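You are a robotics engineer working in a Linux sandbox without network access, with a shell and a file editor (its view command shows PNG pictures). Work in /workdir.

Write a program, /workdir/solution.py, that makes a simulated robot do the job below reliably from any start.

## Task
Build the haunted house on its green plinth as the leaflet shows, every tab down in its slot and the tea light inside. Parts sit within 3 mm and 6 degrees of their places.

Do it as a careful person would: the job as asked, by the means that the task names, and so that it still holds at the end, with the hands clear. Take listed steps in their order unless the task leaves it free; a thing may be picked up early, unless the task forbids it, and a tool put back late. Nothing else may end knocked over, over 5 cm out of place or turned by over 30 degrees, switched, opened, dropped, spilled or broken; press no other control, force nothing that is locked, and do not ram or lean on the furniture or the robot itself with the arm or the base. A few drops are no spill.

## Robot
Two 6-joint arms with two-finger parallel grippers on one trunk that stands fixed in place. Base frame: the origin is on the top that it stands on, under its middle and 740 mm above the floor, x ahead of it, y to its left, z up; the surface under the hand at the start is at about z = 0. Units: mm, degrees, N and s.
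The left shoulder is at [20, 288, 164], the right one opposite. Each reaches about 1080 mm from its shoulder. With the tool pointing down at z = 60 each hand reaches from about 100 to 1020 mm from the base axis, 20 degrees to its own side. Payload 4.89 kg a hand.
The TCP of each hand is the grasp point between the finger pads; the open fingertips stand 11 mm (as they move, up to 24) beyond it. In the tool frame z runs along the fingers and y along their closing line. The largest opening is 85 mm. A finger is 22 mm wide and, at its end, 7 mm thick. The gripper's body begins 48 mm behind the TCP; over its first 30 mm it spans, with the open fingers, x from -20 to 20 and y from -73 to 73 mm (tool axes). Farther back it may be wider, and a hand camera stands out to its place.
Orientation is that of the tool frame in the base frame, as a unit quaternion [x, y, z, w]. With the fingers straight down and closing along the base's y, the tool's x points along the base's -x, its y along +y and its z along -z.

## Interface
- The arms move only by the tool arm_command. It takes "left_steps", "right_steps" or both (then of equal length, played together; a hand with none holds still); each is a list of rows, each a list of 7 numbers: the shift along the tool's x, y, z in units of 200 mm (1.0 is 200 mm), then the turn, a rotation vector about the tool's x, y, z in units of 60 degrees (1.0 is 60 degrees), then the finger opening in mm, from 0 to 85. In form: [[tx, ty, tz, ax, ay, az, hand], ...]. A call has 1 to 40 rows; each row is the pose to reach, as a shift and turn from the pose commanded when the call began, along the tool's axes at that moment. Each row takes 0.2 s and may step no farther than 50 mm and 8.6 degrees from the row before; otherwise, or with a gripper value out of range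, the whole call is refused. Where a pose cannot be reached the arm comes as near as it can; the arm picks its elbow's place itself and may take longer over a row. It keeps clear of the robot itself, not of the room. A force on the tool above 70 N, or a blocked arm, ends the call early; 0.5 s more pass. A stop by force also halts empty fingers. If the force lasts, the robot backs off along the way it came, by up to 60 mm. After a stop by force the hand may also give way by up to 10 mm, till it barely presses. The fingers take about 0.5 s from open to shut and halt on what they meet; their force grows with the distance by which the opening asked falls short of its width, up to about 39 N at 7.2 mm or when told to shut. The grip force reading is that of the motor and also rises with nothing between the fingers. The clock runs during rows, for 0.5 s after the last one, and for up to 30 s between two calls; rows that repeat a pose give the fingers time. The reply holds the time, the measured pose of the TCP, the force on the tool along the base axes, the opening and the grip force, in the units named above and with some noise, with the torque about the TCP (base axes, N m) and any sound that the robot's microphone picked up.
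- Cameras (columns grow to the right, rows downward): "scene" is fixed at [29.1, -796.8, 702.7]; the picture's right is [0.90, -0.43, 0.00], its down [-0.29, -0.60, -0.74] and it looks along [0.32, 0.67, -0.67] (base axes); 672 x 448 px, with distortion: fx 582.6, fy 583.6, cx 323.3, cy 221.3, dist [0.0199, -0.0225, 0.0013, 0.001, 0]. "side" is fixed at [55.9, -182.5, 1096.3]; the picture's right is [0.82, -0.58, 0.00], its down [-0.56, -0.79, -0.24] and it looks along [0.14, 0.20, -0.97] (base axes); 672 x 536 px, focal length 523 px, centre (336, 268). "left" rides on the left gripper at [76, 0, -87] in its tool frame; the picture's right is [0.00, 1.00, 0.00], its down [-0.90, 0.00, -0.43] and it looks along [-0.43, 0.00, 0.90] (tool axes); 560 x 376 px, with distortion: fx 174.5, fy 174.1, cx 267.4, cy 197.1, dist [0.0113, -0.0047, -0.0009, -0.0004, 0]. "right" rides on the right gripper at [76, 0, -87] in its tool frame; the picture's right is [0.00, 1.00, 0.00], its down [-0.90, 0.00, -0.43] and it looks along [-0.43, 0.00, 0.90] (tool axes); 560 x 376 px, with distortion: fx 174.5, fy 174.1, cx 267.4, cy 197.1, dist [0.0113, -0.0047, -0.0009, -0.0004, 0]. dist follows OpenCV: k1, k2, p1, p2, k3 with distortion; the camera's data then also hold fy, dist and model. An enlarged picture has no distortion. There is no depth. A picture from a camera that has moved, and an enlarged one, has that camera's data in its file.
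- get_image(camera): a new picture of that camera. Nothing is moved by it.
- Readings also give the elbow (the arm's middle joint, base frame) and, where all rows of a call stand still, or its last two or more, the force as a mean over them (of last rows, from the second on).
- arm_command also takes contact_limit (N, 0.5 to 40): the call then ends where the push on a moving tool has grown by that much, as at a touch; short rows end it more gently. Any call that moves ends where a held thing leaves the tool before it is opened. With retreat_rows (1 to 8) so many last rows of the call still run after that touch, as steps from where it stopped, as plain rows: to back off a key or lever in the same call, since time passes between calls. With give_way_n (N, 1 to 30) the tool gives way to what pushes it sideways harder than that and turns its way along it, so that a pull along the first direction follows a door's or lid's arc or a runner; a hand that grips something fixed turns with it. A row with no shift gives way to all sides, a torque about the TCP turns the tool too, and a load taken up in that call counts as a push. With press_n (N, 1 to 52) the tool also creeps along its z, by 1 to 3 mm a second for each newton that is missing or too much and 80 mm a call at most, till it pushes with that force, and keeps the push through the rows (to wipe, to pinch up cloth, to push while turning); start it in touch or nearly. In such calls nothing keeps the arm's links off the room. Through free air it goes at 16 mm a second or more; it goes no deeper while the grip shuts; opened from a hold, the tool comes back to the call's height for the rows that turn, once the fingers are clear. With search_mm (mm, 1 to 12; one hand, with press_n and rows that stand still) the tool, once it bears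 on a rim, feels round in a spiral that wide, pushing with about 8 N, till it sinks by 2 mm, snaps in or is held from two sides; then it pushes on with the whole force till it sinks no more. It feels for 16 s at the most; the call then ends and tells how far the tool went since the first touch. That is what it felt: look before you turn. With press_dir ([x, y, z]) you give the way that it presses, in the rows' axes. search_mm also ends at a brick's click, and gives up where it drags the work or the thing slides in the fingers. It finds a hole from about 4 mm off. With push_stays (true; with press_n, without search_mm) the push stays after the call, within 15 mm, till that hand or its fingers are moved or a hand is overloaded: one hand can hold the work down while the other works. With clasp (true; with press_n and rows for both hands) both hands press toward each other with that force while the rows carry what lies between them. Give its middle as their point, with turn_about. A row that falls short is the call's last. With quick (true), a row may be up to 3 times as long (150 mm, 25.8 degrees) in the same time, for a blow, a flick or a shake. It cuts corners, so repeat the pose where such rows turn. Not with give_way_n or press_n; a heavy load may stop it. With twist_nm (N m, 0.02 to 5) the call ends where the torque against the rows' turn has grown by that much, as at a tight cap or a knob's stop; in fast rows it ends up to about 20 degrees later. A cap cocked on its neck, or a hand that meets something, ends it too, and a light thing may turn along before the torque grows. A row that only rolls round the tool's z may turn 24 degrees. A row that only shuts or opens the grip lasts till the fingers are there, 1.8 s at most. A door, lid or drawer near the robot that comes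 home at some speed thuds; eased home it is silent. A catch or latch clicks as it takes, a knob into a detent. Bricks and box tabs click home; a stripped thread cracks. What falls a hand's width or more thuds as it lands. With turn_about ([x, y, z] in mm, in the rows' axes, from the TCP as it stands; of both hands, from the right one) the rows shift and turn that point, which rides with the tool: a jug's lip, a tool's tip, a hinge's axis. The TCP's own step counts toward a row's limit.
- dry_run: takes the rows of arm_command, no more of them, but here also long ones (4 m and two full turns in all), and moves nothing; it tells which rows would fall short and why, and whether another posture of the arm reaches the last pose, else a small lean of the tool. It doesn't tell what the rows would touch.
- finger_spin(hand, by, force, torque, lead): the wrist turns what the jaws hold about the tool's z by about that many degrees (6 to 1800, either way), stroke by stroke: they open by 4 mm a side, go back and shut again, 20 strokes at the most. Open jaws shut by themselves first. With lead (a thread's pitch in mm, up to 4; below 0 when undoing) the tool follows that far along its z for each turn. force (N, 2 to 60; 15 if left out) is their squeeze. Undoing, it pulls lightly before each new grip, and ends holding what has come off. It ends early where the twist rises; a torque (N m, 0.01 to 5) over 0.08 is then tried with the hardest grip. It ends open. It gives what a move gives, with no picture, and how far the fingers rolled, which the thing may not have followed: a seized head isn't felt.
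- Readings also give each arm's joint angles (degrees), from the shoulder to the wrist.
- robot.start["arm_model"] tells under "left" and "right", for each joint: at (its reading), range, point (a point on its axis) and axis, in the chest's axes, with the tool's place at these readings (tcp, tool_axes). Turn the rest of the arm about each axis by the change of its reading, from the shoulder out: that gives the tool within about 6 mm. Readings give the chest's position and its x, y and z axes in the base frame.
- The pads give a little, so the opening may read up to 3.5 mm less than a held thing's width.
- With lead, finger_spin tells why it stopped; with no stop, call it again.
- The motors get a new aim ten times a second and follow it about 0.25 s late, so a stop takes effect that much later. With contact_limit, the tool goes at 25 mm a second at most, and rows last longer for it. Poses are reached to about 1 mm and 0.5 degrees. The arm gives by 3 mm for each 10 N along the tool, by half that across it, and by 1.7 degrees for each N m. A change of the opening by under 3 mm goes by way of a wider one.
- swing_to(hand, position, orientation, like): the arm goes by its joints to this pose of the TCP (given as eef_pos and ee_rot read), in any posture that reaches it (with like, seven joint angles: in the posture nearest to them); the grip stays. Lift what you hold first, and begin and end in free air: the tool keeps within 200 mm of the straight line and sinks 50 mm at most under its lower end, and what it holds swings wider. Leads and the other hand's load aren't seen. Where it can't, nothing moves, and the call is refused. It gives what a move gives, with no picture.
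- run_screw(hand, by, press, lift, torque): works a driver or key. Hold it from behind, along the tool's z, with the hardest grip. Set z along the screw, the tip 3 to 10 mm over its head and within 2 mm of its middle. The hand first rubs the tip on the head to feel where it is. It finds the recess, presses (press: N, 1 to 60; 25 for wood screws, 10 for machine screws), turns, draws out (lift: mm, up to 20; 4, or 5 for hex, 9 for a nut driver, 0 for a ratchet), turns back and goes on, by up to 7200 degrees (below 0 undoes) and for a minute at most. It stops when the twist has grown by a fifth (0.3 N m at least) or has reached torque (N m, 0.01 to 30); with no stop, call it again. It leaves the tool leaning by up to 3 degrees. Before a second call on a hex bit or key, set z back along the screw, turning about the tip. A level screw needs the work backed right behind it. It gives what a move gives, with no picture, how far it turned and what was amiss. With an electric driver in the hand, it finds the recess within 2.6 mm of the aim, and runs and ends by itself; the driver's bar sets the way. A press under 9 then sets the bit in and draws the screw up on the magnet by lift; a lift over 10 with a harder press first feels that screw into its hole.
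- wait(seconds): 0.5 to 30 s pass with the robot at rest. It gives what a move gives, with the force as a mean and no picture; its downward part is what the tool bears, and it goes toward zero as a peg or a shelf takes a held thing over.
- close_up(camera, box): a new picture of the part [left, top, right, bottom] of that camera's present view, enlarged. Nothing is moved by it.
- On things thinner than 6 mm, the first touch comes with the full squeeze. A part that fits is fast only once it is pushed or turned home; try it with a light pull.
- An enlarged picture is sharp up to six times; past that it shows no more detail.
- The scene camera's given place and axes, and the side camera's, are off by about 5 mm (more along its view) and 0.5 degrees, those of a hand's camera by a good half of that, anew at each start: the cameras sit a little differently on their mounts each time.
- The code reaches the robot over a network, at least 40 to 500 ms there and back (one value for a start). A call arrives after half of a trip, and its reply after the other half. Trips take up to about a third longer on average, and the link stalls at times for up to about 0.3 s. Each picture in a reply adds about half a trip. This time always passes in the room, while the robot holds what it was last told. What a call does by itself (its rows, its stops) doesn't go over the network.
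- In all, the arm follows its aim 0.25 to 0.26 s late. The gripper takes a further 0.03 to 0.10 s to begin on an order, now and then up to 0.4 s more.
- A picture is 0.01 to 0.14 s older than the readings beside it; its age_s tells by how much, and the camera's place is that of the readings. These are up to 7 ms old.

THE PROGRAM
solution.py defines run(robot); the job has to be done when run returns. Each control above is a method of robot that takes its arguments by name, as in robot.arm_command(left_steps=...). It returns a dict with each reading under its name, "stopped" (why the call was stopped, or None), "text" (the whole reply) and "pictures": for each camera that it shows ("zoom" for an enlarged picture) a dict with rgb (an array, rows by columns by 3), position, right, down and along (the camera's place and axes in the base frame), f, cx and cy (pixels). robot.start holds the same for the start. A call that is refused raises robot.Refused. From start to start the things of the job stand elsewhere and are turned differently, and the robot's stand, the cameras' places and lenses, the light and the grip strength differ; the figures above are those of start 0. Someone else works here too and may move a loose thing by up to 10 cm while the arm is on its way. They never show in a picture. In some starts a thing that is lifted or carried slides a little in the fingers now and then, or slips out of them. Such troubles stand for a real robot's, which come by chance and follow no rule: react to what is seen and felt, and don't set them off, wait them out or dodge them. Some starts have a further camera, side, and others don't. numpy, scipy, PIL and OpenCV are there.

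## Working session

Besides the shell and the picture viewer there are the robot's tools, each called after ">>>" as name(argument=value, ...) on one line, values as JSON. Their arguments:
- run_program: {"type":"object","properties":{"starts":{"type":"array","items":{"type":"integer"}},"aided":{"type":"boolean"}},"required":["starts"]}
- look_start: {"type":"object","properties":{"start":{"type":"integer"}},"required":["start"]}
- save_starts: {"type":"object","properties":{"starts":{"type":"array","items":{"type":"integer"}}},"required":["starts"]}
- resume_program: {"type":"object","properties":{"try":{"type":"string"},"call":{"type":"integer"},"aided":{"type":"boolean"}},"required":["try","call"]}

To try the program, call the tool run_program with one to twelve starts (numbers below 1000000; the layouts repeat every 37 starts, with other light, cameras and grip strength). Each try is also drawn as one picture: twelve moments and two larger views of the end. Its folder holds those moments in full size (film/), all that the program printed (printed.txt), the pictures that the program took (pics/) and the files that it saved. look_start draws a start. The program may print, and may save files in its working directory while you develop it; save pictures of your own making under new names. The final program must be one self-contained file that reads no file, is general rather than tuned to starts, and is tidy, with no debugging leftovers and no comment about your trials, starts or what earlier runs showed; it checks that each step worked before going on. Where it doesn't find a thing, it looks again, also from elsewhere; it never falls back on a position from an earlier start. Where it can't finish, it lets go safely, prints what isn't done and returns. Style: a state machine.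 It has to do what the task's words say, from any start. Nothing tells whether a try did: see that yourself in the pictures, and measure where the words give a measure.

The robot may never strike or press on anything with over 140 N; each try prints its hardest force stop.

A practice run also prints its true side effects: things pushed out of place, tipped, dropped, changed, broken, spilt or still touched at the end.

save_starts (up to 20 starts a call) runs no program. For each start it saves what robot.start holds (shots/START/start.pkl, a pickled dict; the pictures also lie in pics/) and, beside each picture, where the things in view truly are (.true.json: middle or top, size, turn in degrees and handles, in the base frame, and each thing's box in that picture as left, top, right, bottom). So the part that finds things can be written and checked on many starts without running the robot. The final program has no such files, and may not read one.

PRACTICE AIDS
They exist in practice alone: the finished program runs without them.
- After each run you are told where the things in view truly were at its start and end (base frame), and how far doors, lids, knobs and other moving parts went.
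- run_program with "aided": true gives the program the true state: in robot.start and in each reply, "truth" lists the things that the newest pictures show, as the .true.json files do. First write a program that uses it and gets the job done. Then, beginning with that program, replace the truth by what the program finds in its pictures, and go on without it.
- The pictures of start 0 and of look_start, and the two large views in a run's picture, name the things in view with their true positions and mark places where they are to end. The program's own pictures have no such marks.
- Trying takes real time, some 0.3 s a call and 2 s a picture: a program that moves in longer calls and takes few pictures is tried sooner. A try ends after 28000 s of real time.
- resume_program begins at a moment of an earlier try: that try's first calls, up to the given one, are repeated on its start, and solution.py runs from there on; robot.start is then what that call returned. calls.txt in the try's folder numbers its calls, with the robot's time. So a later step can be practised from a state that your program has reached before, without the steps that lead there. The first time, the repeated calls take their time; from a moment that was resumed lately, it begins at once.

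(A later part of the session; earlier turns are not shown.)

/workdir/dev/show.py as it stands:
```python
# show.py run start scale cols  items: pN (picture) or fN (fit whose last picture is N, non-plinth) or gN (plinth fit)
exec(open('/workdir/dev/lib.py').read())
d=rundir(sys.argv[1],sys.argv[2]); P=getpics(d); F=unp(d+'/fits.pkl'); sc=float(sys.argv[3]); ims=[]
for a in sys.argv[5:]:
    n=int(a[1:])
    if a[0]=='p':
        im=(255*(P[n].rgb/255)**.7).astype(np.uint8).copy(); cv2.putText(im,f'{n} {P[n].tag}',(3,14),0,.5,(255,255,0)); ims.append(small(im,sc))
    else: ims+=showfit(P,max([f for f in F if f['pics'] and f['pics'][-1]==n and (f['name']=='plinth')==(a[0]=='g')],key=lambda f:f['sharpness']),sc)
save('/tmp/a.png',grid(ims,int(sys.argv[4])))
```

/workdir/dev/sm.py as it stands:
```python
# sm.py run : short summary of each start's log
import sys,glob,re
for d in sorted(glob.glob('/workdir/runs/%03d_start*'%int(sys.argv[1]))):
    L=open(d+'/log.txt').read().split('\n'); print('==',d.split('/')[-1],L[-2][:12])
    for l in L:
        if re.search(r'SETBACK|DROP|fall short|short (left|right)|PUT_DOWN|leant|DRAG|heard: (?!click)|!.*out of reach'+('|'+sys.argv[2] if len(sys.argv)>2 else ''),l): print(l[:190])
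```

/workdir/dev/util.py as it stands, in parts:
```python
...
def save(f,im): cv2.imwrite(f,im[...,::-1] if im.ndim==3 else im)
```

>>> run_program(starts=[33,36,93,71,7,9])

```text
start 33: the program ran to its end; ended at 932 s after 413 calls; force stops 0; side effects: none; picture: runs/034_start33/film.png
truly, at the start (base frame, mm): house plinth middle [375.0, 22.0, 15.0], turned -85.0 degrees; back gable middle [310.0, 400.0, 67.0], turned -90.0 degrees; side wall middle [236.0, 400.0, 44.0], turned -90.0 degrees; door gable middle [310.0, 280.0, 67.0], turned -90.0 degrees; bare tree middle [311.0, -308.0, 54.0], turned -92.0 degrees; ghost figure middle [308.0, -391.0, 41.0], turned -92.0 degrees; gravestone middle [234.0, -390.0, 32.0], turned -92.0 degrees; picket fence middle [237.0, -308.0, 27.0], turned -92.0 degrees; side wall middle [236.0, 280.0, 44.0], turned -90.0 degrees; battery tea light middle [141.0, 134.0, 18.0], turned -143.0 degrees; house roof middle [160.0, 21.0, 40.0], turned -8.0 degrees; purple t-shirt middle [482.0, -405.0, 36.0], its own corners (two of the hem, then the upper outer ends) [[482.0, -325.0, 2.0], [493.0, -398.0, 2.0], [390.0, -452.0, 1.0], [565.0, -350.0, 1.0]], the middle of its top edge [469.0, -487.0, 5.0], 19% lying open; haunted house leaflet middle [600.0, 46.0, 133.0], turned -85.0 degrees; orange t-shirt middle [478.0, 425.0, 36.0], its own corners (two of the hem, then the upper outer ends) [[478.0, 345.0, 2.0], [467.0, 418.0, 2.0], [570.0, 472.0, 1.0], [395.0, 370.0, 1.0]], the middle of its top edge [491.0, 507.0, 5.0], 20% lying open; figure holder middle [276.0, -271.0, 8.0], turned -92.0 degrees; wall holder middle [273.0, 300.0, 8.0], turned -90.0 degrees
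truly, at the end (base frame, mm): house plinth middle [375.0, 22.0, 15.0], turned -85.0 degrees; back gable middle [434.0, 49.0, 75.0], turned 95.0 degrees; side wall middle [401.0, 4.0, 52.0], turned -175.0 degrees; door gable middle [360.0, 43.0, 75.0], turned -85.0 degrees; bare tree middle [426.0, -47.0, 62.0], turned 95.0 degrees; ghost figure middle [369.0, -46.0, 49.0], turned 96.0 degrees; gravestone middle [318.0, -18.0, 40.0], turned 95.0 degrees; picket fence middle [310.0, 75.0, 35.0], turned 95.0 degrees; side wall middle [394.0, 88.0, 52.0], turned 5.0 degrees; battery tea light middle [398.0, 46.0, 42.0], turned -132.0 degrees; house roof middle [398.0, 46.0, 123.0], turned 95.0 degrees; purple t-shirt middle [482.0, -405.0, 36.0], its own corners (two of the hem, then the upper outer ends) [[482.0, -325.0, 2.0], [493.0, -398.0, 2.0], [390.0, -452.0, 1.0], [565.0, -350.0, 1.0]], the middle of its top edge [469.0, -487.0, 5.0], 19% lying open; orange t-shirt middle [478.0, 425.0, 36.0], its own corners (two of the hem, then the upper outer ends) [[478.0, 345.0, 2.0], [467.0, 418.0, 2.0], [570.0, 472.0, 1.0], [395.0, 370.0, 1.0]], the middle of its top edge [491.0, 507.0, 5.0], 20% lying open; figure holder middle [276.0, -272.0, 8.0], turned -93.0 degrees; wall holder middle [273.0, 299.0, 8.0], turned -90.0 degrees; haunted house leaflet middle [600.0, 46.0, 133.0], turned -85.0 degrees
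The haunted house is built.
setbacks: []

start 36: the program ran to its end; ended at 1180 s after 450 calls; force stops 0; side effects: none; picture: runs/034_start36/film.png
truly, at the start (base frame, mm): house plinth middle [316.0, 9.0, 15.0], turned -89.0 degrees; back gable middle [310.0, 400.0, 67.0], turned -90.0 degrees; side wall middle [236.0, 400.0, 44.0], turned -90.0 degrees; door gable middle [310.0, 280.0, 67.0], turned -90.0 degrees; bare tree middle [310.0, -315.0, 54.0], turned -90.0 degrees; ghost figure middle [310.0, -398.0, 41.0], turned -90.0 degrees; gravestone middle [236.0, -400.0, 32.0], turned -90.0 degrees; picket fence middle [236.0, -318.0, 27.0], turned -90.0 degrees; side wall middle [236.0, 280.0, 44.0], turned -90.0 degrees; battery tea light middle [287.0, 498.0, 18.0], turned 94.0 degrees; house roof middle [329.0, -171.0, 48.0], turned 177.0 degrees; purple t-shirt middle [482.0, -405.0, 36.0], its own corners (two of the hem, then the upper outer ends) [[482.0, -325.0, 2.0], [493.0, -398.0, 2.0], [390.0, -452.0, 1.0], [565.0, -350.0, 1.0]], the middle of its top edge [469.0, -487.0, 5.0], 19% lying open; haunted house leaflet middle [597.0, 29.0, 133.0], turned -95.0 degrees; figure holder middle [273.0, -280.0, 8.0], turned -90.0 degrees; orange t-shirt middle [478.0, 425.0, 36.0], its own corners (two of the hem, then the upper outer ends) [[478.0, 345.0, 2.0], [467.0, 418.0, 2.0], [570.0, 472.0, 1.0], [395.0, 370.0, 1.0]], the middle of its top edge [491.0, 507.0, 5.0], 20% lying open
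truly, at the end (base frame, mm): house plinth middle [316.0, 10.0, 15.0], turned -88.0 degrees; back gable middle [377.0, 34.0, 75.0], turned -88.0 degrees; side wall middle [341.0, -10.0, 52.0], turned -178.0 degrees; door gable middle [302.0, 31.0, 75.0], turned -88.0 degrees; bare tree middle [364.0, -62.0, 62.0], turned 92.0 degrees; ghost figure middle [306.0, -59.0, 49.0], turned 92.0 degrees; gravestone middle [257.0, -28.0, 40.0], turned 92.0 degrees; picket fence middle [254.0, 66.0, 35.0], turned 92.0 degrees; side wall middle [338.0, 75.0, 52.0], turned 2.0 degrees; battery tea light middle [339.0, 32.0, 42.0], turned 0.0 degrees; house roof middle [339.0, 32.0, 123.0], turned 92.0 degrees; purple t-shirt middle [482.0, -405.0, 36.0], its own corners (two of the hem, then the upper outer ends) [[482.0, -325.0, 2.0], [493.0, -398.0, 2.0], [390.0, -452.0, 1.0], [565.0, -350.0, 1.0]], the middle of its top edge [469.0, -487.0, 5.0], 19% lying open; orange t-shirt middle [478.0, 425.0, 36.0], its own corners (two of the hem, then the upper outer ends) [[478.0, 345.0, 2.0], [467.0, 418.0, 2.0], [570.0, 472.0, 1.0], [395.0, 370.0, 1.0]], the middle of its top edge [491.0, 507.0, 5.0], 20% lying open; figure holder middle [272.0, -280.0, 8.0], turned -90.0 degrees; wall holder middle [273.0, 300.0, 8.0], turned -90.0 degrees; haunted house leaflet middle [597.0, 29.0, 133.0], turned -95.0 degrees
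The haunted house is built.
setbacks: ['pick back gable: it slipped out of the fingers']

start 93: the program ran to its end; ended at 1109 s after 391 calls; force stops 0; side effects: none; picture: runs/034_start93/film.png
truly, at the start (base frame, mm): house plinth middle [207.0, 15.0, 15.0], turned 84.0 degrees; back gable middle [260.0, 400.0, 67.0], turned -90.0 degrees; side wall middle [186.0, 400.0, 44.0], turned -90.0 degrees; door gable middle [260.0, 280.0, 67.0], turned -90.0 degrees; bare tree middle [260.0, -315.0, 54.0], turned -90.0 degrees; ghost figure middle [260.0, -398.0, 41.0], turned -90.0 degrees; gravestone middle [186.0, -400.0, 32.0], turned -90.0 degrees; picket fence middle [186.0, -318.0, 27.0], turned -90.0 degrees; side wall middle [186.0, 280.0, 44.0], turned -90.0 degrees; battery tea light middle [265.0, 492.0, 18.0], turned 39.0 degrees; house roof middle [126.0, -186.0, 51.0], turned 74.0 degrees; haunted house leaflet middle [540.0, 44.0, 133.0], turned -81.0 degrees; purple t-shirt middle [432.0, -405.0, 36.0], its own corners (two of the hem, then the upper outer ends) [[432.0, -325.0, 2.0], [443.0, -398.0, 2.0], [340.0, -452.0, 1.0], [515.0, -350.0, 1.0]], the middle of its top edge [419.0, -487.0, 5.0], 19% lying open; orange t-shirt middle [428.0, 425.0, 36.0], its own corners (two of the hem, then the upper outer ends) [[428.0, 345.0, 2.0], [417.0, 418.0, 2.0], [520.0, 472.0, 1.0], [345.0, 370.0, 1.0]], the middle of its top edge [441.0, 507.0, 5.0], 20% lying open
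truly, at the end (base frame, mm): house plinth middle [207.0, 16.0, 15.0], turned 84.0 degrees; back gable middle [143.0, 0.0, 75.0], turned 84.0 degrees; side wall middle [185.0, 38.0, 52.0], turned -6.0 degrees; door gable middle [218.0, -8.0, 75.0], turned -96.0 degrees; bare tree middle [170.0, 93.0, 62.0], turned 84.0 degrees; ghost figure middle [226.0, 82.0, 49.0], turned -96.0 degrees; gravestone middle [270.0, 44.0, 40.0], turned -96.0 degrees; picket fence middle [261.0, -48.0, 35.0], turned 84.0 degrees; side wall middle [177.0, -46.0, 52.0], turned -6.0 degrees; battery tea light middle [180.0, -3.0, 42.0], turned 27.0 degrees; house roof middle [181.0, -4.0, 123.0], turned 84.0 degrees; purple t-shirt middle [432.0, -405.0, 36.0], its own corners (two of the hem, then the upper outer ends) [[432.0, -325.0, 2.0], [443.0, -398.0, 2.0], [340.0, -452.0, 1.0], [515.0, -350.0, 1.0]], the middle of its top edge [419.0, -487.0, 5.0], 19% lying open; orange t-shirt middle [428.0, 425.0, 36.0], its own corners (two of the hem, then the upper outer ends) [[428.0, 345.0, 2.0], [417.0, 418.0, 2.0], [520.0, 472.0, 1.0], [345.0, 370.0, 1.0]], the middle of its top edge [441.0, 507.0, 5.0], 20% lying open; wall holder middle [223.0, 300.0, 8.0], turned -90.0 degrees; figure holder middle [223.0, -280.0, 8.0], turned -90.0 degrees; haunted house leaflet middle [540.0, 44.0, 133.0], turned -81.0 degrees
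The haunted house is built.
setbacks: []

start 71: the program ran to its end; ended at 1372 s after 530 calls; force stops 0; side effects: none; picture: runs/034_start71/film.png
truly, at the start (base frame, mm): house plinth middle [344.0, 19.0, 15.0], turned 177.0 degrees; back gable middle [300.0, 398.0, 67.0], turned -90.0 degrees; side wall middle [226.0, 397.0, 44.0], turned -90.0 degrees; door gable middle [301.0, 278.0, 67.0], turned -90.0 degrees; bare tree middle [310.0, -315.0, 54.0], turned -90.0 degrees; ghost figure middle [310.0, -398.0, 41.0], turned -90.0 degrees; gravestone middle [236.0, -400.0, 32.0], turned -90.0 degrees; picket fence middle [236.0, -318.0, 27.0], turned -90.0 degrees; side wall middle [227.0, 277.0, 44.0], turned -90.0 degrees; battery tea light middle [180.0, 383.0, 18.0], turned -111.0 degrees; house roof middle [171.0, -198.0, 48.0], turned -77.0 degrees; haunted house leaflet middle [605.0, 38.0, 133.0], turned -85.0 degrees; purple t-shirt middle [482.0, -405.0, 36.0], its own corners (two of the hem, then the upper outer ends) [[483.0, -325.0, 2.0], [493.0, -397.0, 2.0], [390.0, -452.0, 1.0], [565.0, -350.0, 1.0]], the middle of its top edge [469.0, -487.0, 5.0], 19% lying open; orange t-shirt middle [478.0, 425.0, 36.0], its own corners (two of the hem, then the upper outer ends) [[477.0, 346.0, 2.0], [467.0, 418.0, 2.0], [570.0, 472.0, 1.0], [395.0, 370.0, 1.0]], the middle of its top edge [491.0, 507.0, 5.0], 20% lying open; wall holder middle [264.0, 298.0, 8.0], turned -90.0 degrees
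truly, at the end (base frame, mm): house plinth middle [344.0, 19.0, 15.0], turned 177.0 degrees; back gable middle [362.0, -43.0, 75.0], turned 176.0 degrees; side wall middle [322.0, -3.0, 52.0], turned 87.0 degrees; door gable middle [366.0, 32.0, 75.0], turned -4.0 degrees; bare tree middle [268.0, -21.0, 62.0], turned -3.0 degrees; ghost figure middle [276.0, 36.0, 49.0], turned -4.0 degrees; gravestone middle [313.0, 82.0, 40.0], turned -3.0 degrees; picket fence middle [405.0, 76.0, 35.0], turned 177.0 degrees; side wall middle [407.0, -8.0, 52.0], turned -94.0 degrees; battery tea light middle [365.0, -5.0, 42.0], turned 123.0 degrees; house roof middle [364.0, -5.0, 123.0], turned -3.0 degrees; purple t-shirt middle [482.0, -405.0, 36.0], its own corners (two of the hem, then the upper outer ends) [[483.0, -325.0, 2.0], [493.0, -397.0, 2.0], [390.0, -452.0, 1.0], [565.0, -350.0, 1.0]], the middle of its top edge [469.0, -487.0, 5.0], 19% lying open; orange t-shirt middle [478.0, 425.0, 36.0], its own corners (two of the hem, then the upper outer ends) [[477.0, 346.0, 2.0], [467.0, 418.0, 2.0], [570.0, 472.0, 1.0], [395.0, 370.0, 1.0]], the middle of its top edge [491.0, 507.0, 5.0], 20% lying open; figure holder middle [273.0, -280.0, 8.0], turned -90.0 degrees; wall holder middle [263.0, 298.0, 8.0], turned -90.0 degrees; haunted house leaflet middle [605.0, 38.0, 133.0], turned -85.0 degrees
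The haunted house is built.
setbacks: ['lower fence: the plinth is no longer where it was', 'lower fence: the plinth is no longer where it was', 'lower fence: the plinth is no longer where it was']

start 7: the program ran to its end; ended at 875 s after 399 calls; force stops 0; side effects: none; picture: runs/034_start7/film.png
truly, at the start (base frame, mm): house plinth middle [319.0, 26.0, 15.0], turned -88.0 degrees; back gable middle [310.0, 400.0, 67.0], turned -90.0 degrees; side wall middle [236.0, 400.0, 44.0], turned -90.0 degrees; door gable middle [310.0, 280.0, 67.0], turned -90.0 degrees; bare tree middle [313.0, -314.0, 54.0], turned -91.0 degrees; ghost figure middle [312.0, -397.0, 41.0], turned -91.0 degrees; gravestone middle [238.0, -398.0, 32.0], turned -91.0 degrees; picket fence middle [239.0, -316.0, 27.0], turned -91.0 degrees; side wall middle [236.0, 280.0, 44.0], turned -90.0 degrees; battery tea light middle [369.0, 239.0, 18.0], turned 178.0 degrees; house roof middle [353.0, -172.0, 48.0], turned -109.0 degrees; haunted house leaflet middle [607.0, 30.0, 133.0], turned -92.0 degrees; purple t-shirt middle [482.0, -405.0, 36.0], its own corners (two of the hem, then the upper outer ends) [[482.0, -325.0, 2.0], [493.0, -398.0, 2.0], [390.0, -452.0, 1.0], [565.0, -350.0, 1.0]], the middle of its top edge [469.0, -487.0, 5.0], 19% lying open; orange t-shirt middle [478.0, 425.0, 36.0], its own corners (two of the hem, then the upper outer ends) [[478.0, 345.0, 2.0], [467.0, 418.0, 2.0], [570.0, 472.0, 1.0], [395.0, 370.0, 1.0]], the middle of its top edge [491.0, 507.0, 5.0], 20% lying open; figure holder middle [277.0, -278.0, 8.0], turned -91.0 degrees; wall holder middle [273.0, 300.0, 8.0], turned -90.0 degrees
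truly, at the end (base frame, mm): house plinth middle [319.0, 25.0, 15.0], turned -88.0 degrees; back gable middle [379.0, 50.0, 75.0], turned 91.0 degrees; side wall middle [343.0, 6.0, 52.0], turned -177.0 degrees; door gable middle [304.0, 47.0, 75.0], turned -88.0 degrees; bare tree middle [366.0, -46.0, 62.0], turned 92.0 degrees; ghost figure middle [309.0, -43.0, 49.0], turned 92.0 degrees; gravestone middle [260.0, -11.0, 40.0], turned 92.0 degrees; picket fence middle [257.0, 81.0, 35.0], turned 92.0 degrees; side wall middle [340.0, 91.0, 52.0], turned 1.0 degrees; battery tea light middle [341.0, 48.0, 42.0], turned 137.0 degrees; house roof middle [341.0, 48.0, 123.0], turned -88.0 degrees; purple t-shirt middle [482.0, -405.0, 36.0], its own corners (two of the hem, then the upper outer ends) [[482.0, -325.0, 2.0], [493.0, -398.0, 2.0], [390.0, -452.0, 1.0], [565.0, -350.0, 1.0]], the middle of its top edge [469.0, -487.0, 5.0], 19% lying open; orange t-shirt middle [478.0, 425.0, 36.0], its own corners (two of the hem, then the upper outer ends) [[478.0, 345.0, 2.0], [467.0, 418.0, 2.0], [570.0, 472.0, 1.0], [395.0, 370.0, 1.0]], the middle of its top edge [491.0, 507.0, 5.0], 20% lying open; figure holder middle [276.0, -278.0, 8.0], turned -91.0 degrees; wall holder middle [273.0, 300.0, 8.0], turned -90.0 degrees; haunted house leaflet middle [607.0, 30.0, 133.0], turned -92.0 degrees
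The haunted house is built.
setbacks: []

start 9: the program ran to its end; ended at 1246 s after 526 calls; force stops 0; side effects: none; picture: runs/034_start9/film.png
truly, at the start (base frame, mm): house plinth middle [184.0, 47.0, 15.0], turned 11.0 degrees; back gable middle [294.0, 450.0, 67.0], turned -88.0 degrees; side wall middle [221.0, 448.0, 44.0], turned -88.0 degrees; door gable middle [299.0, 330.0, 67.0], turned -88.0 degrees; bare tree middle [310.0, -265.0, 54.0], turned -90.0 degrees; ghost figure middle [310.0, -348.0, 41.0], turned -90.0 degrees; gravestone middle [236.0, -350.0, 32.0], turned -90.0 degrees; picket fence middle [236.0, -268.0, 27.0], turned -90.0 degrees; side wall middle [225.0, 328.0, 44.0], turned -88.0 degrees; battery tea light middle [408.0, 336.0, 18.0], turned 13.0 degrees; house roof middle [394.0, -120.0, 40.0], turned 82.0 degrees; haunted house leaflet middle [588.0, 82.0, 133.0], turned -88.0 degrees; orange t-shirt middle [478.0, 475.0, 36.0], its own corners (two of the hem, then the upper outer ends) [[478.0, 395.0, 2.0], [467.0, 468.0, 2.0], [570.0, 522.0, 1.0], [395.0, 420.0, 1.0]], the middle of its top edge [491.0, 557.0, 5.0], 20% lying open; wall holder middle [261.0, 349.0, 8.0], turned -88.0 degrees; purple t-shirt middle [482.0, -355.0, 36.0], its own corners (two of the hem, then the upper outer ends) [[482.0, -275.0, 2.0], [493.0, -348.0, 2.0], [390.0, -402.0, 1.0], [565.0, -300.0, 1.0]], the middle of its top edge [469.0, -437.0, 5.0], 19% lying open; figure holder middle [273.0, -230.0, 8.0], turned -90.0 degrees
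truly, at the end (base frame, mm): house plinth middle [184.0, 47.0, 15.0], turned 11.0 degrees; back gable middle [150.0, 102.0, 75.0], turned -169.0 degrees; side wall middle [199.0, 74.0, 52.0], turned -79.0 degrees; door gable middle [165.0, 29.0, 75.0], turned -169.0 degrees; bare tree middle [247.0, 105.0, 62.0], turned -168.0 degrees; ghost figure middle [252.0, 48.0, 49.0], turned -169.0 degrees; gravestone middle [230.0, -5.0, 40.0], turned -170.0 degrees; picket fence middle [138.0, -23.0, 35.0], turned 11.0 degrees; side wall middle [116.0, 58.0, 52.0], turned -79.0 degrees; battery tea light middle [157.0, 65.0, 42.0], turned 18.0 degrees; house roof middle [158.0, 65.0, 123.0], turned -169.0 degrees; purple t-shirt middle [482.0, -355.0, 36.0], its own corners (two of the hem, then the upper outer ends) [[482.0, -275.0, 2.0], [493.0, -348.0, 2.0], [390.0, -402.0, 1.0], [565.0, -300.0, 1.0]], the middle of its top edge [469.0, -437.0, 5.0], 19% lying open; figure holder middle [273.0, -230.0, 8.0], turned -90.0 degrees; wall holder middle [260.0, 349.0, 8.0], turned -88.0 degrees; orange t-shirt middle [478.0, 475.0, 36.0], its own corners (two of the hem, then the upper outer ends) [[478.0, 395.0, 2.0], [467.0, 468.0, 2.0], [570.0, 522.0, 1.0], [395.0, 420.0, 1.0]], the middle of its top edge [491.0, 557.0, 5.0], 20% lying open; haunted house leaflet middle [588.0, 82.0, 133.0], turned -88.0 degrees
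The haunted house is built.
setbacks: ['seat tea light: it does not go down into its seat', 'seat tea light: it met something over its seat', 'seat tea light: it does not go down into its seat']
```

```bash
cd /workdir; python3 dev/sm.py 34; echo; awk '/LOCATE FENCE/{f=1} f' runs/034_start71/log.txt | cut -c1-185 | head -70
```

```text
== 034_start33   913 c411 S
== 034_start36  1163 c447 S
  273 c93   SETBACK it slipped out of the fingers
== 034_start7   862 c397 S
== 034_start71  1353 c528 S
  871 c350   SETBACK the plinth is no longer where it was
  944 c375   SETBACK the plinth is no longer where it was
 1017 c398   SETBACK the plinth is no longer where it was
 1066 c416 PUT_DOWN FENCE
 1085 c418       short left [ 0.69  0.23 -7.38  0.    0.    0.  ] [399.8 256.   47.7] [0.5 0.1 0. ]
== 034_start9  1230 c522 S
  213 c68   SETBACK it does not go down into its seat
  267 c91       short left [-0.24  0.55 -1.19  0.03 -0.26  0.16] [167.   55.9  70.5] [-0.1 -0.8  1.2]
  267 c91   SETBACK it met something over its seat
  335 c116   SETBACK it does not go down into its seat
  379 c134 PUT_DOWN TEA LIGHT
  389 c136       short left [ 0.54  0.74 -9.08  0.    0.01  0.  ] [369.4 311.6  49.9] [1.1 0.3 0. ]
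== 034_start93  1086 c388 S
  943 c329       ! arm_command {} None the right wrist leant on something, up to 43 N

  796 c319 LOCATE FENCE
  805 c323     fit fence [95, 96] sup 0.99/0.81 n362 at [ 235.9 -318.2   15.9] yaw -90.3 tilt 0.2 d [ 0.3  0.2 -0.2  0.2  0.1 -0.1]
  805 c323 PICK FENCE
  805 c323   picking left direct cost 3.3 w60 o78 d26 tcp [-0.  -7.  27.6] along [ 0.  0. -1.] at [ 229. -318.   44.] lean 0 3.1s
  824 c329     fit fence [97] sup 0.99/0.72 n213 at [ 235.6 -317.8   15.8] yaw -90.0 tilt 0.8 d [-0.4 -0.4 -0.1 -0.9  0.   0.3]
  833 c335      shut left 59.9 F [-0.3 -0.7  0.1] [ 0.4  0.  -0.3]
  836 c336 CARRY FENCE
  859 c342     fit plinth [98] sup 0.98/0.97 n74 at [343.7  19.6  24.6] yaw 176.8 tilt 0.0 d [ 0.4 -0.3  0.1 -0.   0.   0.1]
  859 c342     fit plinth [99] sup 0.95/0.92 n39 at [343.4  19.1  24.6] yaw 176.8 tilt 0.0 d [ 0.3  0.5 -0.  -0.   0.   0. ]
  859 c342     fit fence [98, 99] sup 0.97/0.77 n425 at [420.8  96.6  85.6] yaw -93.5 tilt 179.9 d [ 0.2 -0.2  7.  -0.1 -0.2  0.1]
  859 c342 CARRY FENCE
  864 c346     fit plinth [100] sup 0.95/0.93 n42 at [343.8  19.   24.6] yaw 176.8 tilt 0.0 d [-0.   0.5 -0.1  0.   0.   0. ]
  864 c346     fit plinth [101] sup 0.91/0.89 n35 at [343.1  19.5  24.5] yaw 176.8 tilt 0.0 d [ 0.7 -0.4 -0.  -0.   0.   0. ]
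  864 c346     fit fence [100, 101] sup 0.96/0.74 n353 at [425.9  83.   99.9] yaw -93.3 tilt 179.8 d [ 0.3 -0.  -0.3 -0.  -0.1 -0.1]
  864 c346 LOWER FENCE
  871 c350     fit plinth [102] sup 0.86/0.82 n22 at [343.8  19.1  24.6] yaw 176.8 tilt 0.0 d [-0.1 -0.1  0.  -0.   0.   0. ]
  871 c350     fit plinth [103] sup 0.95/0.94 n23 at [343.   19.5  24.5] yaw 176.8 tilt 0.0 d [ 0.8 -0.4 -0.  -0.   0.  -0. ]
  871 c350   SETBACK the plinth is no longer where it was
  871 c350 RECOVER FENCE
  924 c369     find plinth 104-109 sup 0.91/0.66 n2631 at [343.5  19.4  82.3] yaw 176.6 tilt 0.0 moved 0.6 7.0s
  924 c369 CARRY FENCE
  936 c371     fit plinth [110] sup 0.93/0.90 n43 at [343.6  19.4  24.3] yaw 176.7 tilt 0.0 d [-0.2 -0.   0.  -0.   0.   0.1]
  936 c371     fit fence [110] sup 0.99/0.79 n253 at [424.8  84.   99.6] yaw -93.4 tilt 179.5 d [-0.3  0.   0.3  0.   0.   0. ]
  936 c371 LOWER FENCE
  944 c375     fit plinth [111] sup 0.85/0.81 n22 at [343.9  19.4  24.3] yaw 176.7 tilt 0.0 d [-0.3 -0.   0.   0.   0.   0. ]
  944 c375     fit plinth [112] sup 0.96/0.95 n27 at [343.4  19.3  24.3] yaw 176.7 tilt 0.0 d [ 0.2  0.2 -0.  -0.  -0.   0. ]
  944 c375   SETBACK the plinth is no longer where it was
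  944 c375 RECOVER FENCE
  991 c392     find plinth 113-118 sup 0.93/0.68 n3668 at [343.6  19.5  82.4] yaw 176.7 tilt 0.0 moved 0.2 11.1s
  991 c392 CARRY FENCE
 1008 c394     fit plinth [119] sup 0.93/0.89 n41 at [343.8  19.1  24.3] yaw 176.7 tilt 0.0 d [-0.3  0.4 -0.   0.   0.   0. ]
 1008 c394     fit fence [119] sup 0.99/0.79 n253 at [426.3  82.2 100.2] yaw -93.4 tilt 179.6 d [-0.  -0.  -0.   0.  -0.1  0. ]
 1008 c394 LOWER FENCE
 1017 c398     fit plinth [120] sup 0.86/0.85 n22 at [343.8  19.3  24.3] yaw 176.7 tilt 0.0 d [-0.  -0.2  0.  -0.   0.   0. ]
 1017 c398     fit plinth [121] sup 0.96/0.92 n27 at [343.8  19.8  24.4] yaw 176.7 tilt 0.0 d [ 0.  -0.6  0.1 -0.  -0.  -0. ]
 1017 c398   SETBACK the plinth is no longer where it was
 1017 c398 RECOVER FENCE
 1066 c416     find plinth 122-127 sup 0.92/0.66 n3107 at [343.5  19.9  82.5] yaw 176.6 tilt 0.0 moved 0.9 11.8s
 1066 c416 PUT_DOWN FENCE
 1085 c418       ! arm_command {'contact_limit': 4} stopped in row 6 (left hand): the force on the tool changed by as much as was asked; the commanded pose now lies on the row's line, a
 1085 c418       short left [ 0.69  0.23 -7.38  0.    0.    0.  ] [399.8 256.   47.7] [0.5 0.1 0. ]
 1088 c420 RECOVER FENCE
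 1138 c444     find plinth 128-136 sup 0.93/0.66 n2389 at [343.4  19.7  82.5] yaw 176.7 tilt 0.0 moved 0.2 5.3s
 1138 c444     find holder 128-136 sup 0.84/0.73 n1047 at [263.5 298.5   8.3] yaw -89.6 tilt 0.0 moved 0.9 1.6s
 1138 c444     find holder 128-136 sup 0.97/0.64 n1097 at [ 272.8 -279.6   31.5] yaw -90.3 tilt 0.0 moved 1.2 1.8s
 1138 c444     find fence 128-136 sup 0.96/0.67 n1632 at [399.6 249.5  24.9] yaw 176.5 tilt 0.4 moved 1.2 4.2s
 1138 c444 REVIEW FENCE
 1174 c451     fit plinth [137] sup 0.72/0.71 n196 at [343.7  19.7  24.5] yaw 176.7 tilt 0.0 d [-0.3  0.  -0.1  0.   0.  -0. ]
 1174 c451     fit plinth [138] sup 0.70/0.72 n195 at [343.5  19.6  24.3] yaw 176.7 tilt 0.0 d [ 0.2  0.1 -0.2  0.   0.   0. ]
 1174 c451     fit plinth [139] sup 0.71/0.61 n168 at [343.8  19.4  24.2] yaw 176.8 tilt 0.0 d [-0.   0.3 -0.3 -0.   0.   0.2]
 1174 c451     fit roof [137, 138, 139] sup 0.95/0.72 n702 at [363.9  -5.2 138.7] yaw 176.9 tilt 0.1 d [ 0.5 -0.4 -0.7 -0.1 -0.1  0.2]
 1174 c451     fit ghost [137, 138, 139] sup 0.89/0.74 n246 at [276.5  35.7  24.4] yaw 176.4 tilt 0.3 d [ 0.1 -0.1 -0.1 -0.   0.3 -0.3]
 1174 c451     fit tree [137, 138, 139] sup 0.86/0.54 n441 at [268.1 -20.7  23.7] yaw 176.1 tilt 0.4 d [ 0.2 -0.3 -0.8 -0.3 -0.2 -0.6]
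 1174 c451 NEXT_STEP FENCE
 1174 c451 LOCATE FENCE
 1186 c455     fit fence [140, 141] sup 0.99/0.73 n466 at [399.5 249.4  13. ] yaw 176.8 tilt 0.3 d [ 0.1  0.1 -1.   0.5 -0.3  0.4]
 1186 c455 PICK FENCE
 1186 c455   picking left direct cost 1.9 w60 o78 d26 tcp [-0.  -0.  27.6] along [ 0.  0. -1.] at [400. 250.  41.] lean 0 0.7s
 1197 c459     fit fence [142] sup 0.99/0.81 n254 at [399.7 249.6  13.1] yaw 176.6 tilt 0.8 d [-0.1 -0.2  0.2 -0.9  0.1 -0.3]
 1205 c463      shut left 60.0 F [0.5 0.4 0.5] [0.2 0.1 0.3]
 1208 c464 CARRY FENCE
 1211 c466     fit plinth [143] sup 0.96/0.95 n58 at [343.7  18.7  24.4] yaw 176.8 tilt 0.0 d [ 0.   1.  -0.   0.   0.   0.1]
 1211 c466     fit fence [143] sup 0.99/0.76 n225 at [418.5  90.   93.6] yaw -93.3 tilt 179.4 d [ 0.4 -0.2 -0.1 -0.  -0.5  0.1]
 1211 c466 LOWER FENCE
 1226 c471     fit plinth [144] sup 0.87/0.86 n19 at [343.7  18.7  24.4] yaw 176.7 tilt 0.0 d [-0.   0.   0.  -0.   0.  -0.1]
 1226 c471     fit plinth [145] sup 0.74/0.79 n57 at [343.7  19.4  24.5] yaw 176.6 tilt 0.0 d [ 0.  -0.7  0.1  0.   0.  -0.1]
 1226 c471     fit fence [144, 145] sup 0.95/0.72 n257 at [404.9  75.7  65.6] yaw -93.6 tilt 179.2 d [-0.4 -0.   5.3 -0.5  0.1  0.3]
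 1226 c471 SEAT FENCE
 1230 c472      {'contact_limit': 6} off [ 0.21  0.32 15.74  0.01 -0.16 -0.24] F [0.4 0.3 0. ] open 60.0
 1231 c473      {'contact_limit': 6} off [ 0.11  0.41 15.84  0.01 -0.16  0.24] F [ 1.   0.7 -0.4] open 60.0
```

```bash
cd /workdir; awk '/LOCATE TEA/{f=1} /LOCATE BACK/{f=0} f' runs/034_start9/log.txt | cut -c1-215 | grep -v "find \(holder\|roof\|leaflet\)" | head -110
```

```text
  120 c43 LOCATE TEA LIGHT
  164 c50     fit tea light [16, 17] sup 0.76/0.49 n248 at [408.3 336.6   0.6] yaw 83.7 tilt 1.9 d [ 0.7 -0.3 -2.3 -0.4  0.8  0.5]
  164 c50 PICK TEA LIGHT
  164 c50   picking left direct cost 4.6 w7 o25 d10 tcp [-5.4  0.  44.8] along [ 0.26  0.   -0.97] at [405. 330.  45.] lean 16 2.7s
  181 c55     fit tea light [18] sup 0.78/0.56 n124 at [408.1 336.    0.5] yaw 63.7 tilt 1.7 d [-0.6 -0.1 -0.   0.   0.2 -0. ]
  187 c59      shut left 8.5 F [-0.3  0.6  0.9] [-0.6 -0.9  0.7]
  190 c60 CARRY TEA LIGHT
  198 c64     fit plinth [19] sup 0.90/0.69 n222 at [184.   46.3  24.6] yaw 11.1 tilt 0.1 d [-0.1 -0.4 -1.6  0.   0.  -0.2]
  198 c64     fit plinth [20] sup 0.84/0.67 n281 at [183.4  46.7  24.6] yaw 11.3 tilt 0.1 d [-0.6  0.4 -0.   0.   0.   0.2]
  198 c64     fit tea light [19, 20] sup 0.89/0.66 n152 at [157.7  65.  107.2] yaw 131.2 tilt 166.4 d [ 0.7  0.2 -0.2  0.1 -1.3 -0.1]
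  198 c64 LOWER TEA LIGHT
  205 c66     fit plinth [21] sup 0.89/0.70 n205 at [184.   46.2  24.4] yaw 11.2 tilt 0.1 d [-0.  -0.1 -0.1  0.   0.   0.1]
  205 c66     fit tea light [21] sup 0.89/0.76 n52 at [156.2  66.5  76.9] yaw 131.2 tilt 178.6 d [  4.6  -0.2  -1.6  -0.3 -15.   -0. ]
  205 c66 SEAT TEA LIGHT
  211 c67      {'contact_limit': 6} off [-0.16 -0.04  7.18 -0.24  0.12  0.12] F [ 0.5  0.  -0.5] open 8.5
  213 c68      {'press_n': 4} off [-0.27 -0.13  6.89 -0.34  0.07  0.09] F [0.1 0.5 4.1] open 8.5
  213 c68   SETBACK it does not go down into its seat
  213 c68 RECOVER TEA LIGHT
  250 c85     find plinth 22-27 sup 0.87/0.64 n1601 at [183.3  46.9  14.9] yaw 11.2 tilt 0.1 moved 1.1 3.9s
  250 c85 CARRY TEA LIGHT
  260 c88     fit plinth [28] sup 0.98/0.95 n134 at [183.7  46.2  24.4] yaw 11.4 tilt 0.1 d [ 0.3 -0.8  0.  -0.   0.   0.2]
  260 c88     fit tea light [28] sup 0.85/0.70 n52 at [160.4  62.  100.9] yaw 130.8 tilt 147.7 d [ 0.1  0.  -0.4  0.   0.8  0. ]
  260 c88 LOWER TEA LIGHT
  264 c90     fit plinth [29] sup 0.93/0.85 n183 at [184.   46.3  24.4] yaw 11.2 tilt 0.1 d [ 0.3  0.1  0.  -0.   0.  -0.2]
  264 c90     fit tea light [29] sup 0.87/0.71 n52 at [161.5  61.5  71.6] yaw 131.3 tilt 149.6 d [ 0.6 -0.1 -1.1 -0.1 -0.4 -0. ]
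  264 c90 SEAT TEA LIGHT
  267 c91       ! arm_command {'contact_limit': 6} stopped in row 4 (left hand): the force on the tool changed by as much as was asked; the commanded pose now lies on the row's line, as far along as the tool got 
  267 c91      {'contact_limit': 6} off [-0.98 -0.51  8.34  0.1   0.26 -0.12] F [-0.1 -0.8  1.2] open 8.5
  267 c91       short left [-0.24  0.55 -1.19  0.03 -0.26  0.16] [167.   55.9  70.5] [-0.1 -0.8  1.2]
  267 c91   SETBACK it met something over its seat
  267 c91 RECOVER TEA LIGHT
  314 c109     find plinth 30-35 sup 0.88/0.62 n1809 at [183.5  46.8  14.8] yaw 11.2 tilt 0.1 moved 0.7 4.8s
  314 c109 CARRY TEA LIGHT
  326 c112     fit plinth [36] sup 0.96/0.91 n147 at [183.6  46.2  24.3] yaw 11.3 tilt 0.1 d [-0.1 -0.6 -0.  -0.  -0.   0.1]
  326 c112     fit tea light [36] sup 0.87/0.71 n52 at [161.7  63.7  99.7] yaw 131.2 tilt 148.4 d [-0.4  0.   0.6 -0.3  0.3 -0.2]
  326 c112 LOWER TEA LIGHT
  331 c114     fit plinth [37] sup 0.85/0.80 n180 at [184.   46.1  24.5] yaw 11.3 tilt 0.1 d [ 0.4 -0.1  0.3 -0.   0.   0. ]
  331 c114     fit tea light [37] sup 0.86/0.72 n52 at [160.5  61.5  71.9] yaw 130.9 tilt 148.8 d [ 0.1 -0.  -0.1 -0.1  0.4 -0. ]
  331 c114 SEAT TEA LIGHT
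  333 c115      {'contact_limit': 6} off [ 0.01 -0.1   8.29  0.17 -0.23 -0.08] F [-1.   1.2 -0.7] open 8.5
  335 c116      {'press_n': 4} off [-0.94 -0.73  7.69  0.17 -0.23 -0.08] F [-0.4  0.2  4.3] open 8.5
  335 c116   SETBACK it does not go down into its seat
  335 c116 RECOVER TEA LIGHT
  379 c134     find plinth 38-43 sup 0.84/0.61 n1680 at [183.8  46.7  14.6] yaw 11.2 tilt 0.1 moved 0.7 4.4s
  379 c134 PUT_DOWN TEA LIGHT
  389 c136       ! arm_command {'contact_limit': 4} stopped in row 6 (left hand): the force on the tool changed by as much as was asked; the commanded pose now lies on the row's line, as far along as the tool got 
  389 c136       short left [ 0.54  0.74 -9.08  0.    0.01  0.  ] [369.4 311.6  49.9] [1.1 0.3 0. ]
  392 c138 RECOVER TEA LIGHT
  443 c162     find plinth 44-52 sup 0.84/0.64 n1325 at [183.6  47.   15.9] yaw 11.2 tilt 0.1 moved 1.3 4.2s
  443 c162     find tea light 44-52 sup 0.82/0.60 n798 at [372.3 309.8  16.9] yaw -45.5 tilt 0.9 moved 10.8 74.1s
  443 c162 NEXT_STEP TEA LIGHT
  443 c162 LOCATE TEA LIGHT
  481 c167     fit tea light [53, 54] sup 0.78/0.61 n248 at [372.3 310.    0.6] yaw -42.5 tilt 0.3 d [ 0.1  0.2 -0.8  0.6 -1.1  3. ]
  481 c167 PICK TEA LIGHT
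  481 c167   picking left direct cost 3.5 w37 o55 d21 tcp [-0.   0.  33.1] along [ 0.  0. -1.] at [372. 310.  34.] lean 0 1.6s
  489 c171     fit tea light [55] sup 0.85/0.65 n124 at [372.4 310.1   0.6] yaw -162.5 tilt 0.0 d [-0.2 -0.1 -0.  -0.  -0.3 -0.1]
  499 c178      shut left 36.2 F [-0.3  0.3  0. ] [0.6 0.4 0.1]
  502 c179 CARRY TEA LIGHT
  513 c183     fit plinth [56] sup 0.87/0.68 n233 at [184.   46.4  24.6] yaw 11.3 tilt 0.1 d [ 0.2 -0.6 -0.8  0.   0.   0. ]
  513 c183     fit plinth [57] sup 0.96/0.73 n245 at [183.5  46.2  25. ] yaw 11.2 tilt 0.1 d [-0.5 -0.1  0.4  0.   0.  -0.1]
  513 c183     fit tea light [56, 57] sup 0.70/0.45 n203 at [156.7  68.4  93.9] yaw 131.2 tilt 179.7 d [ 0.6  0.2  0.1 -0.3 -0.1  0. ]
  513 c183     fit tea light [56, 57] sup 0.73/0.44 n195 at [156.6  68.2  94.2] yaw 131.1 tilt 178.8 d [  0.6  -0.1  -0.   -0.6 -19.1   0. ]
  513 c183     fit tea light [56, 57] sup 0.69/0.41 n205 at [156.7  68.4  93.5] yaw 131.2 tilt 178.8 d [ 0.7  0.2  0.2 -0.1 18.7 -0. ]
  513 c183     fit tea light [56, 57] sup 0.35/0.21 n206 at [158.6  66.4  89. ] yaw 131.3 tilt 133.9 d [-5.   0.2  2.  -0.1  0.9 -0. ]
  513 c183     fit tea light [56, 57] sup 0.51/0.32 n196 at [149.7  76.1  95.2] yaw 131.2 tilt 138.5 d [ 6.9 -0.1 -8.7 -0.1  3.4 -0. ]
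  513 c183     fit tea light [56, 57] sup 0.31/0.21 n200 at [158.5  65.9  87.7] yaw 131.4 tilt 104.2 d [-6.8 -0.1 -0.2 -0.   5.7  0. ]
  513 c183     fit tea light [56, 57] sup 0.41/0.23 n157 at [160.7  63.9  96.8] yaw 131.0 tilt 109.9 d [-4.5  0.2  4.1 -0.1 -0.2  0. ]
  513 c183 LOWER TEA LIGHT
  528 c187     fit plinth [58] sup 0.84/0.63 n199 at [183.7  46.4  24.7] yaw 11.3 tilt 0.1 d [-0.3  0.   0.1  0.   0.   0. ]
  528 c187     fit plinth [59] sup 0.95/0.69 n192 at [183.6  45.9  25.2] yaw 11.2 tilt 0.1 d [-0.2 -0.5  0.5  0.   0.  -0.1]
  528 c187     fit tea light [58, 59] sup 0.77/0.49 n204 at [157.4  65.9  64.9] yaw 131.2 tilt 179.8 d [ 0.1  0.1 -0.   0.2 -0.1  0.1]
  528 c187 SEAT TEA LIGHT
  533 c188      {'contact_limit': 6} off [-0.09 -0.28  7.46 -0.14  0.11 -0.18] F [-0.6  0.1 -0.3] open 36.2
  535 c189      {'press_n': 4} off [-0.68 -0.16 -0.14 -0.13  0.36 -0.18] F [-1.   0.7  6.3] open 36.2
  535 c189 RELEASE TEA LIGHT
  538 c191 CHECK TEA LIGHT
  538 c193     fit plinth [60] sup 0.87/0.66 n236 at [183.8  46.5  24.4] yaw 11.3 tilt 0.1 d [ 0.1  0.1 -0.3  0.   0.   0. ]
  538 c193     fit plinth [61] sup 0.95/0.69 n206 at [183.6  45.9  25.2] yaw 11.2 tilt 0.1 d [-0.3 -0.6  0.8  0.   0.  -0.1]
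  538 c193     fit tea light [60, 61] sup 0.85/0.57 n166 at [157.6  65.5  24.5] yaw 131.0 tilt 0.7 d [-0.2  0.1  0.1 -0.5 -0.5 -0.3]
  538 c193 NEXT_STEP TEA LIGHT
```

```bash
cd /workdir; grep -n -B14 -A8 "leant" runs/034_start93/log.txt | cut -c1-200; sed -n '325,332p' runs/034_start93/calls.txt; grep -c leant runs/0[23]*/log.txt | grep -v ":0"; echo; grep -l "w7 o25" runs/0[23]*/log.txt | while read f; do echo $f $(grep -c "w7 o25" $f) $(awk '/LOCATE TEA/{f=1} /LOCATE BACK/{f=0} f' $f | grep -c SETBACK) $(grep -m1 "picking.*w7 o25" $f | cut -c12-150); done
```

```text
233-  874 c306      {'press_n': 9} off [ 0.07 -0.41  0.17  0.25 -0.05 -0.06] F [-0.6 -1.4  8.6] open 4.7
234-  874 c306 RELEASE TREE
235-  879 c308 CHECK TREE
236-  879 c310     fit plinth [89] sup 0.93/0.88 n57 at [206.6  15.3  24. ] yaw 84.0 tilt 0.1 d [-0.2  0.5 -0.2 -0.   0.  -0.1]
237-  879 c310     fit plinth [90] sup 0.92/0.85 n81 at [206.7  15.7  24. ] yaw 83.9 tilt 0.1 d [ 0.4  0.   0.   0.   0.  -0.1]
238-  879 c310     fit tree [89, 90] sup 0.94/0.65 n272 at [169.6  92.5  23.7] yaw -96.4 tilt 0.1 d [ 0.   0.1 -0.2  0.2  0.1 -0.4]
239-  879 c310 NEXT_STEP TREE
240-  879 c310 LOCATE FENCE
241-  894 c315     fit fence [91, 92] sup 0.99/0.66 n388 at [ 185.8 -318.    15.7] yaw -90.2 tilt 0.2 d [ 0.1  0.4  0.2 -0.2  0.  -0.3]
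242-  894 c315 PICK FENCE
243-  894 c315   picking left direct cost 3.6 w60 o78 d26 tcp [-0.  -0.  27.6] along [ 0.  0. -1.] at [ 186. -318.   43.] lean 0 2.9s
244-  909 c320     fit fence [93] sup 0.99/0.77 n206 at [ 185.5 -317.9   15.4] yaw -90.0 tilt 0.9 d [-0.  -0.3 -0.3 -0.7  0.1  0.2]
245-  920 c325      shut left 60.0 F [-0.5  0.3  2.9] [-0.8  0.2 -0.6]
246-  923 c326 CARRY FENCE
247:  943 c329       ! arm_command {} None the right wrist leant on something, up to 43 N
248-  943 c331     fit plinth [94] sup 0.92/0.91 n65 at [206.5  15.6  23.9] yaw 83.9 tilt 0.1 d [ 0.3  0.1 -0.   0.  -0.  -0.1]
249-  943 c331     fit plinth [95] sup 0.67/0.68 n71 at [207.1  15.9  23.7] yaw 84.0 tilt 0.1 d [ 0.4 -0.6 -0.2  0.  -0.   0.1]
250-  943 c331     fit fence [94, 95] sup 0.98/0.70 n421 at [280.  -49.3  92.5] yaw 173.1 tilt 178.8 d [ 0.2 -0.1 -0.6 -0.   1.1  0.6]
251-  943 c331 LOWER FENCE
252-  952 c335     fit plinth [96] sup 0.90/0.89 n19 at [206.5  15.3  23.9] yaw 83.9 tilt 0.1 d [-0.3 -0.   0.   0.   0.   0. ]
253-  952 c335     fit plinth [97] sup 0.59/0.57 n72 at [207.1  15.8  23.6] yaw 84.0 tilt 0.1 d [ 0.3 -0.5 -0.3 -0.  -0.   0.1]
254-  952 c335     fit fence [96, 97] sup 0.94/0.71 n323 at [260.5 -48.1  69.2] yaw 174.9 tilt 179.4 d [-0.2 -0.   0.7  0.1  0.5 -0.2]
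255-  952 c335 SEAT FENCE
325 920.1 s arm_command
326 922.9 s arm_command
327 929.1 s arm_command
328 934.0 s arm_command
329 943.2 s arm_command
330 943.7 s close_up
331 944.4 s close_up
332 948.7 s arm_command
runs/021_start19/log.txt:33
runs/027_start12/log.txt:1
runs/034_start93/log.txt:1

runs/020_start10/log.txt 1 0 picking left direct cost 7.9 w7 o25 d7 tcp [-16. 0. 41.8] along [ 0.87 0. -0.5 ] at [183. 467. 42.] lean 58 9.4s
runs/020_start16/log.txt 1 0 picking right direct cost 7.7 w7 o25 d8 tcp [12.7 0. 44.9] along [-0.26 0. -0.97] at [172. 358. 45.] lean 15 22.8s
runs/020_start24/log.txt 1 0 picking right direct cost 6.9 w7 o25 d10 tcp [ 5.4 0. 44.8] along [-0.26 0. -0.97] at [195. 425. 45.] lean 14 5.6s
runs/021_start16/log.txt 1 0 picking right direct cost 7.7 w7 o25 d8 tcp [12.7 0. 44.9] along [-0.26 0. -0.97] at [172. 358. 45.] lean 15 25.7s
runs/021_start19/log.txt 3 2 picking left direct cost 4.5 w7 o25 d10 tcp [ 5.4 0. 44.8] along [-0.26 0. -0.97] at [266. 497. 45.] lean 13 1.8s
runs/021_start34/log.txt 2 1 picking right direct cost 8.9 w7 o25 d8 tcp [-0.8 0. 48.5] along [-0.26 0. -0.97] at [180. 384. 49.] lean 14 13.8s
runs/025_start46/log.txt 1 0 picking left direct cost 3.6 w7 o25 d12 tcp [-0. 0. 43.] along [ 0. 0. -1.] at [407. 336. 43.] lean 1 2.2s
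runs/025_start56/log.txt 3 1 picking right direct cost 6.4 w7 o25 d10 tcp [ 5.4 0. 44.8] along [-0.26 0. -0.97] at [262. 487. 45.] lean 15 6.9s
runs/025_start72/log.txt 1 0 picking left direct cost 4.4 w7 o25 d10 tcp [-5.4 0. 44.8] along [ 0.26 0. -0.97] at [151. 248. 45.] lean 15 10.5s
runs/028_start26/log.txt 1 1 picking right direct cost 7.2 w7 o25 d9 tcp [14.2 0. 40.8] along [-0.87 0. -0.5 ] at [244. 111. 55.] lean 33 10.8s
runs/034_start36/log.txt 1 0 picking left direct cost 3.8 w7 o25 d10 tcp [-0. 0. 45.] along [ 0. 0. -1.] at [287. 498. 46.] lean 0 2.6s
runs/034_start71/log.txt 1 0 picking right direct cost 8.5 w7 o25 d8 tcp [-0.8 0. 48.5] along [-0.26 0. -0.97] at [179. 383. 49.] lean 14 18.7s
runs/034_start9/log.txt 1 3 picking left direct cost 4.6 w7 o25 d10 tcp [-5.4 0. 44.8] along [ 0.26 0. -0.97] at [405. 330. 45.] lean 16 2.7s
runs/034_start93/log.txt 1 0 picking right direct cost 6.2 w7 o25 d10 tcp [ 5.4 0. 44.8] along [-0.26 0. -0.97] at [263. 487. 44.] lean 15 5.3s
```

```bash
cd /workdir; export OMP_NUM_THREADS=1; python3 dev/show.py 34 9 0.45 4 f18 f20 f21 f28 && cp /tmp/a.png /tmp/b.png; python3 dev/show.py 34 71 0.45 4 g102 g103 g111 g112; python3 -c "
from PIL import Image
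a,b=Image.open('/tmp/b.png'),Image.open('/tmp/a.png'); c=Image.new('RGB',(max(a.width,b.width),a.height+b.height)); c.paste(a,(0,0)); c.paste(b,(0,a.height)); c.save('/tmp/a.png'); print(c.size)"
```

```text
(1008, 507)
```

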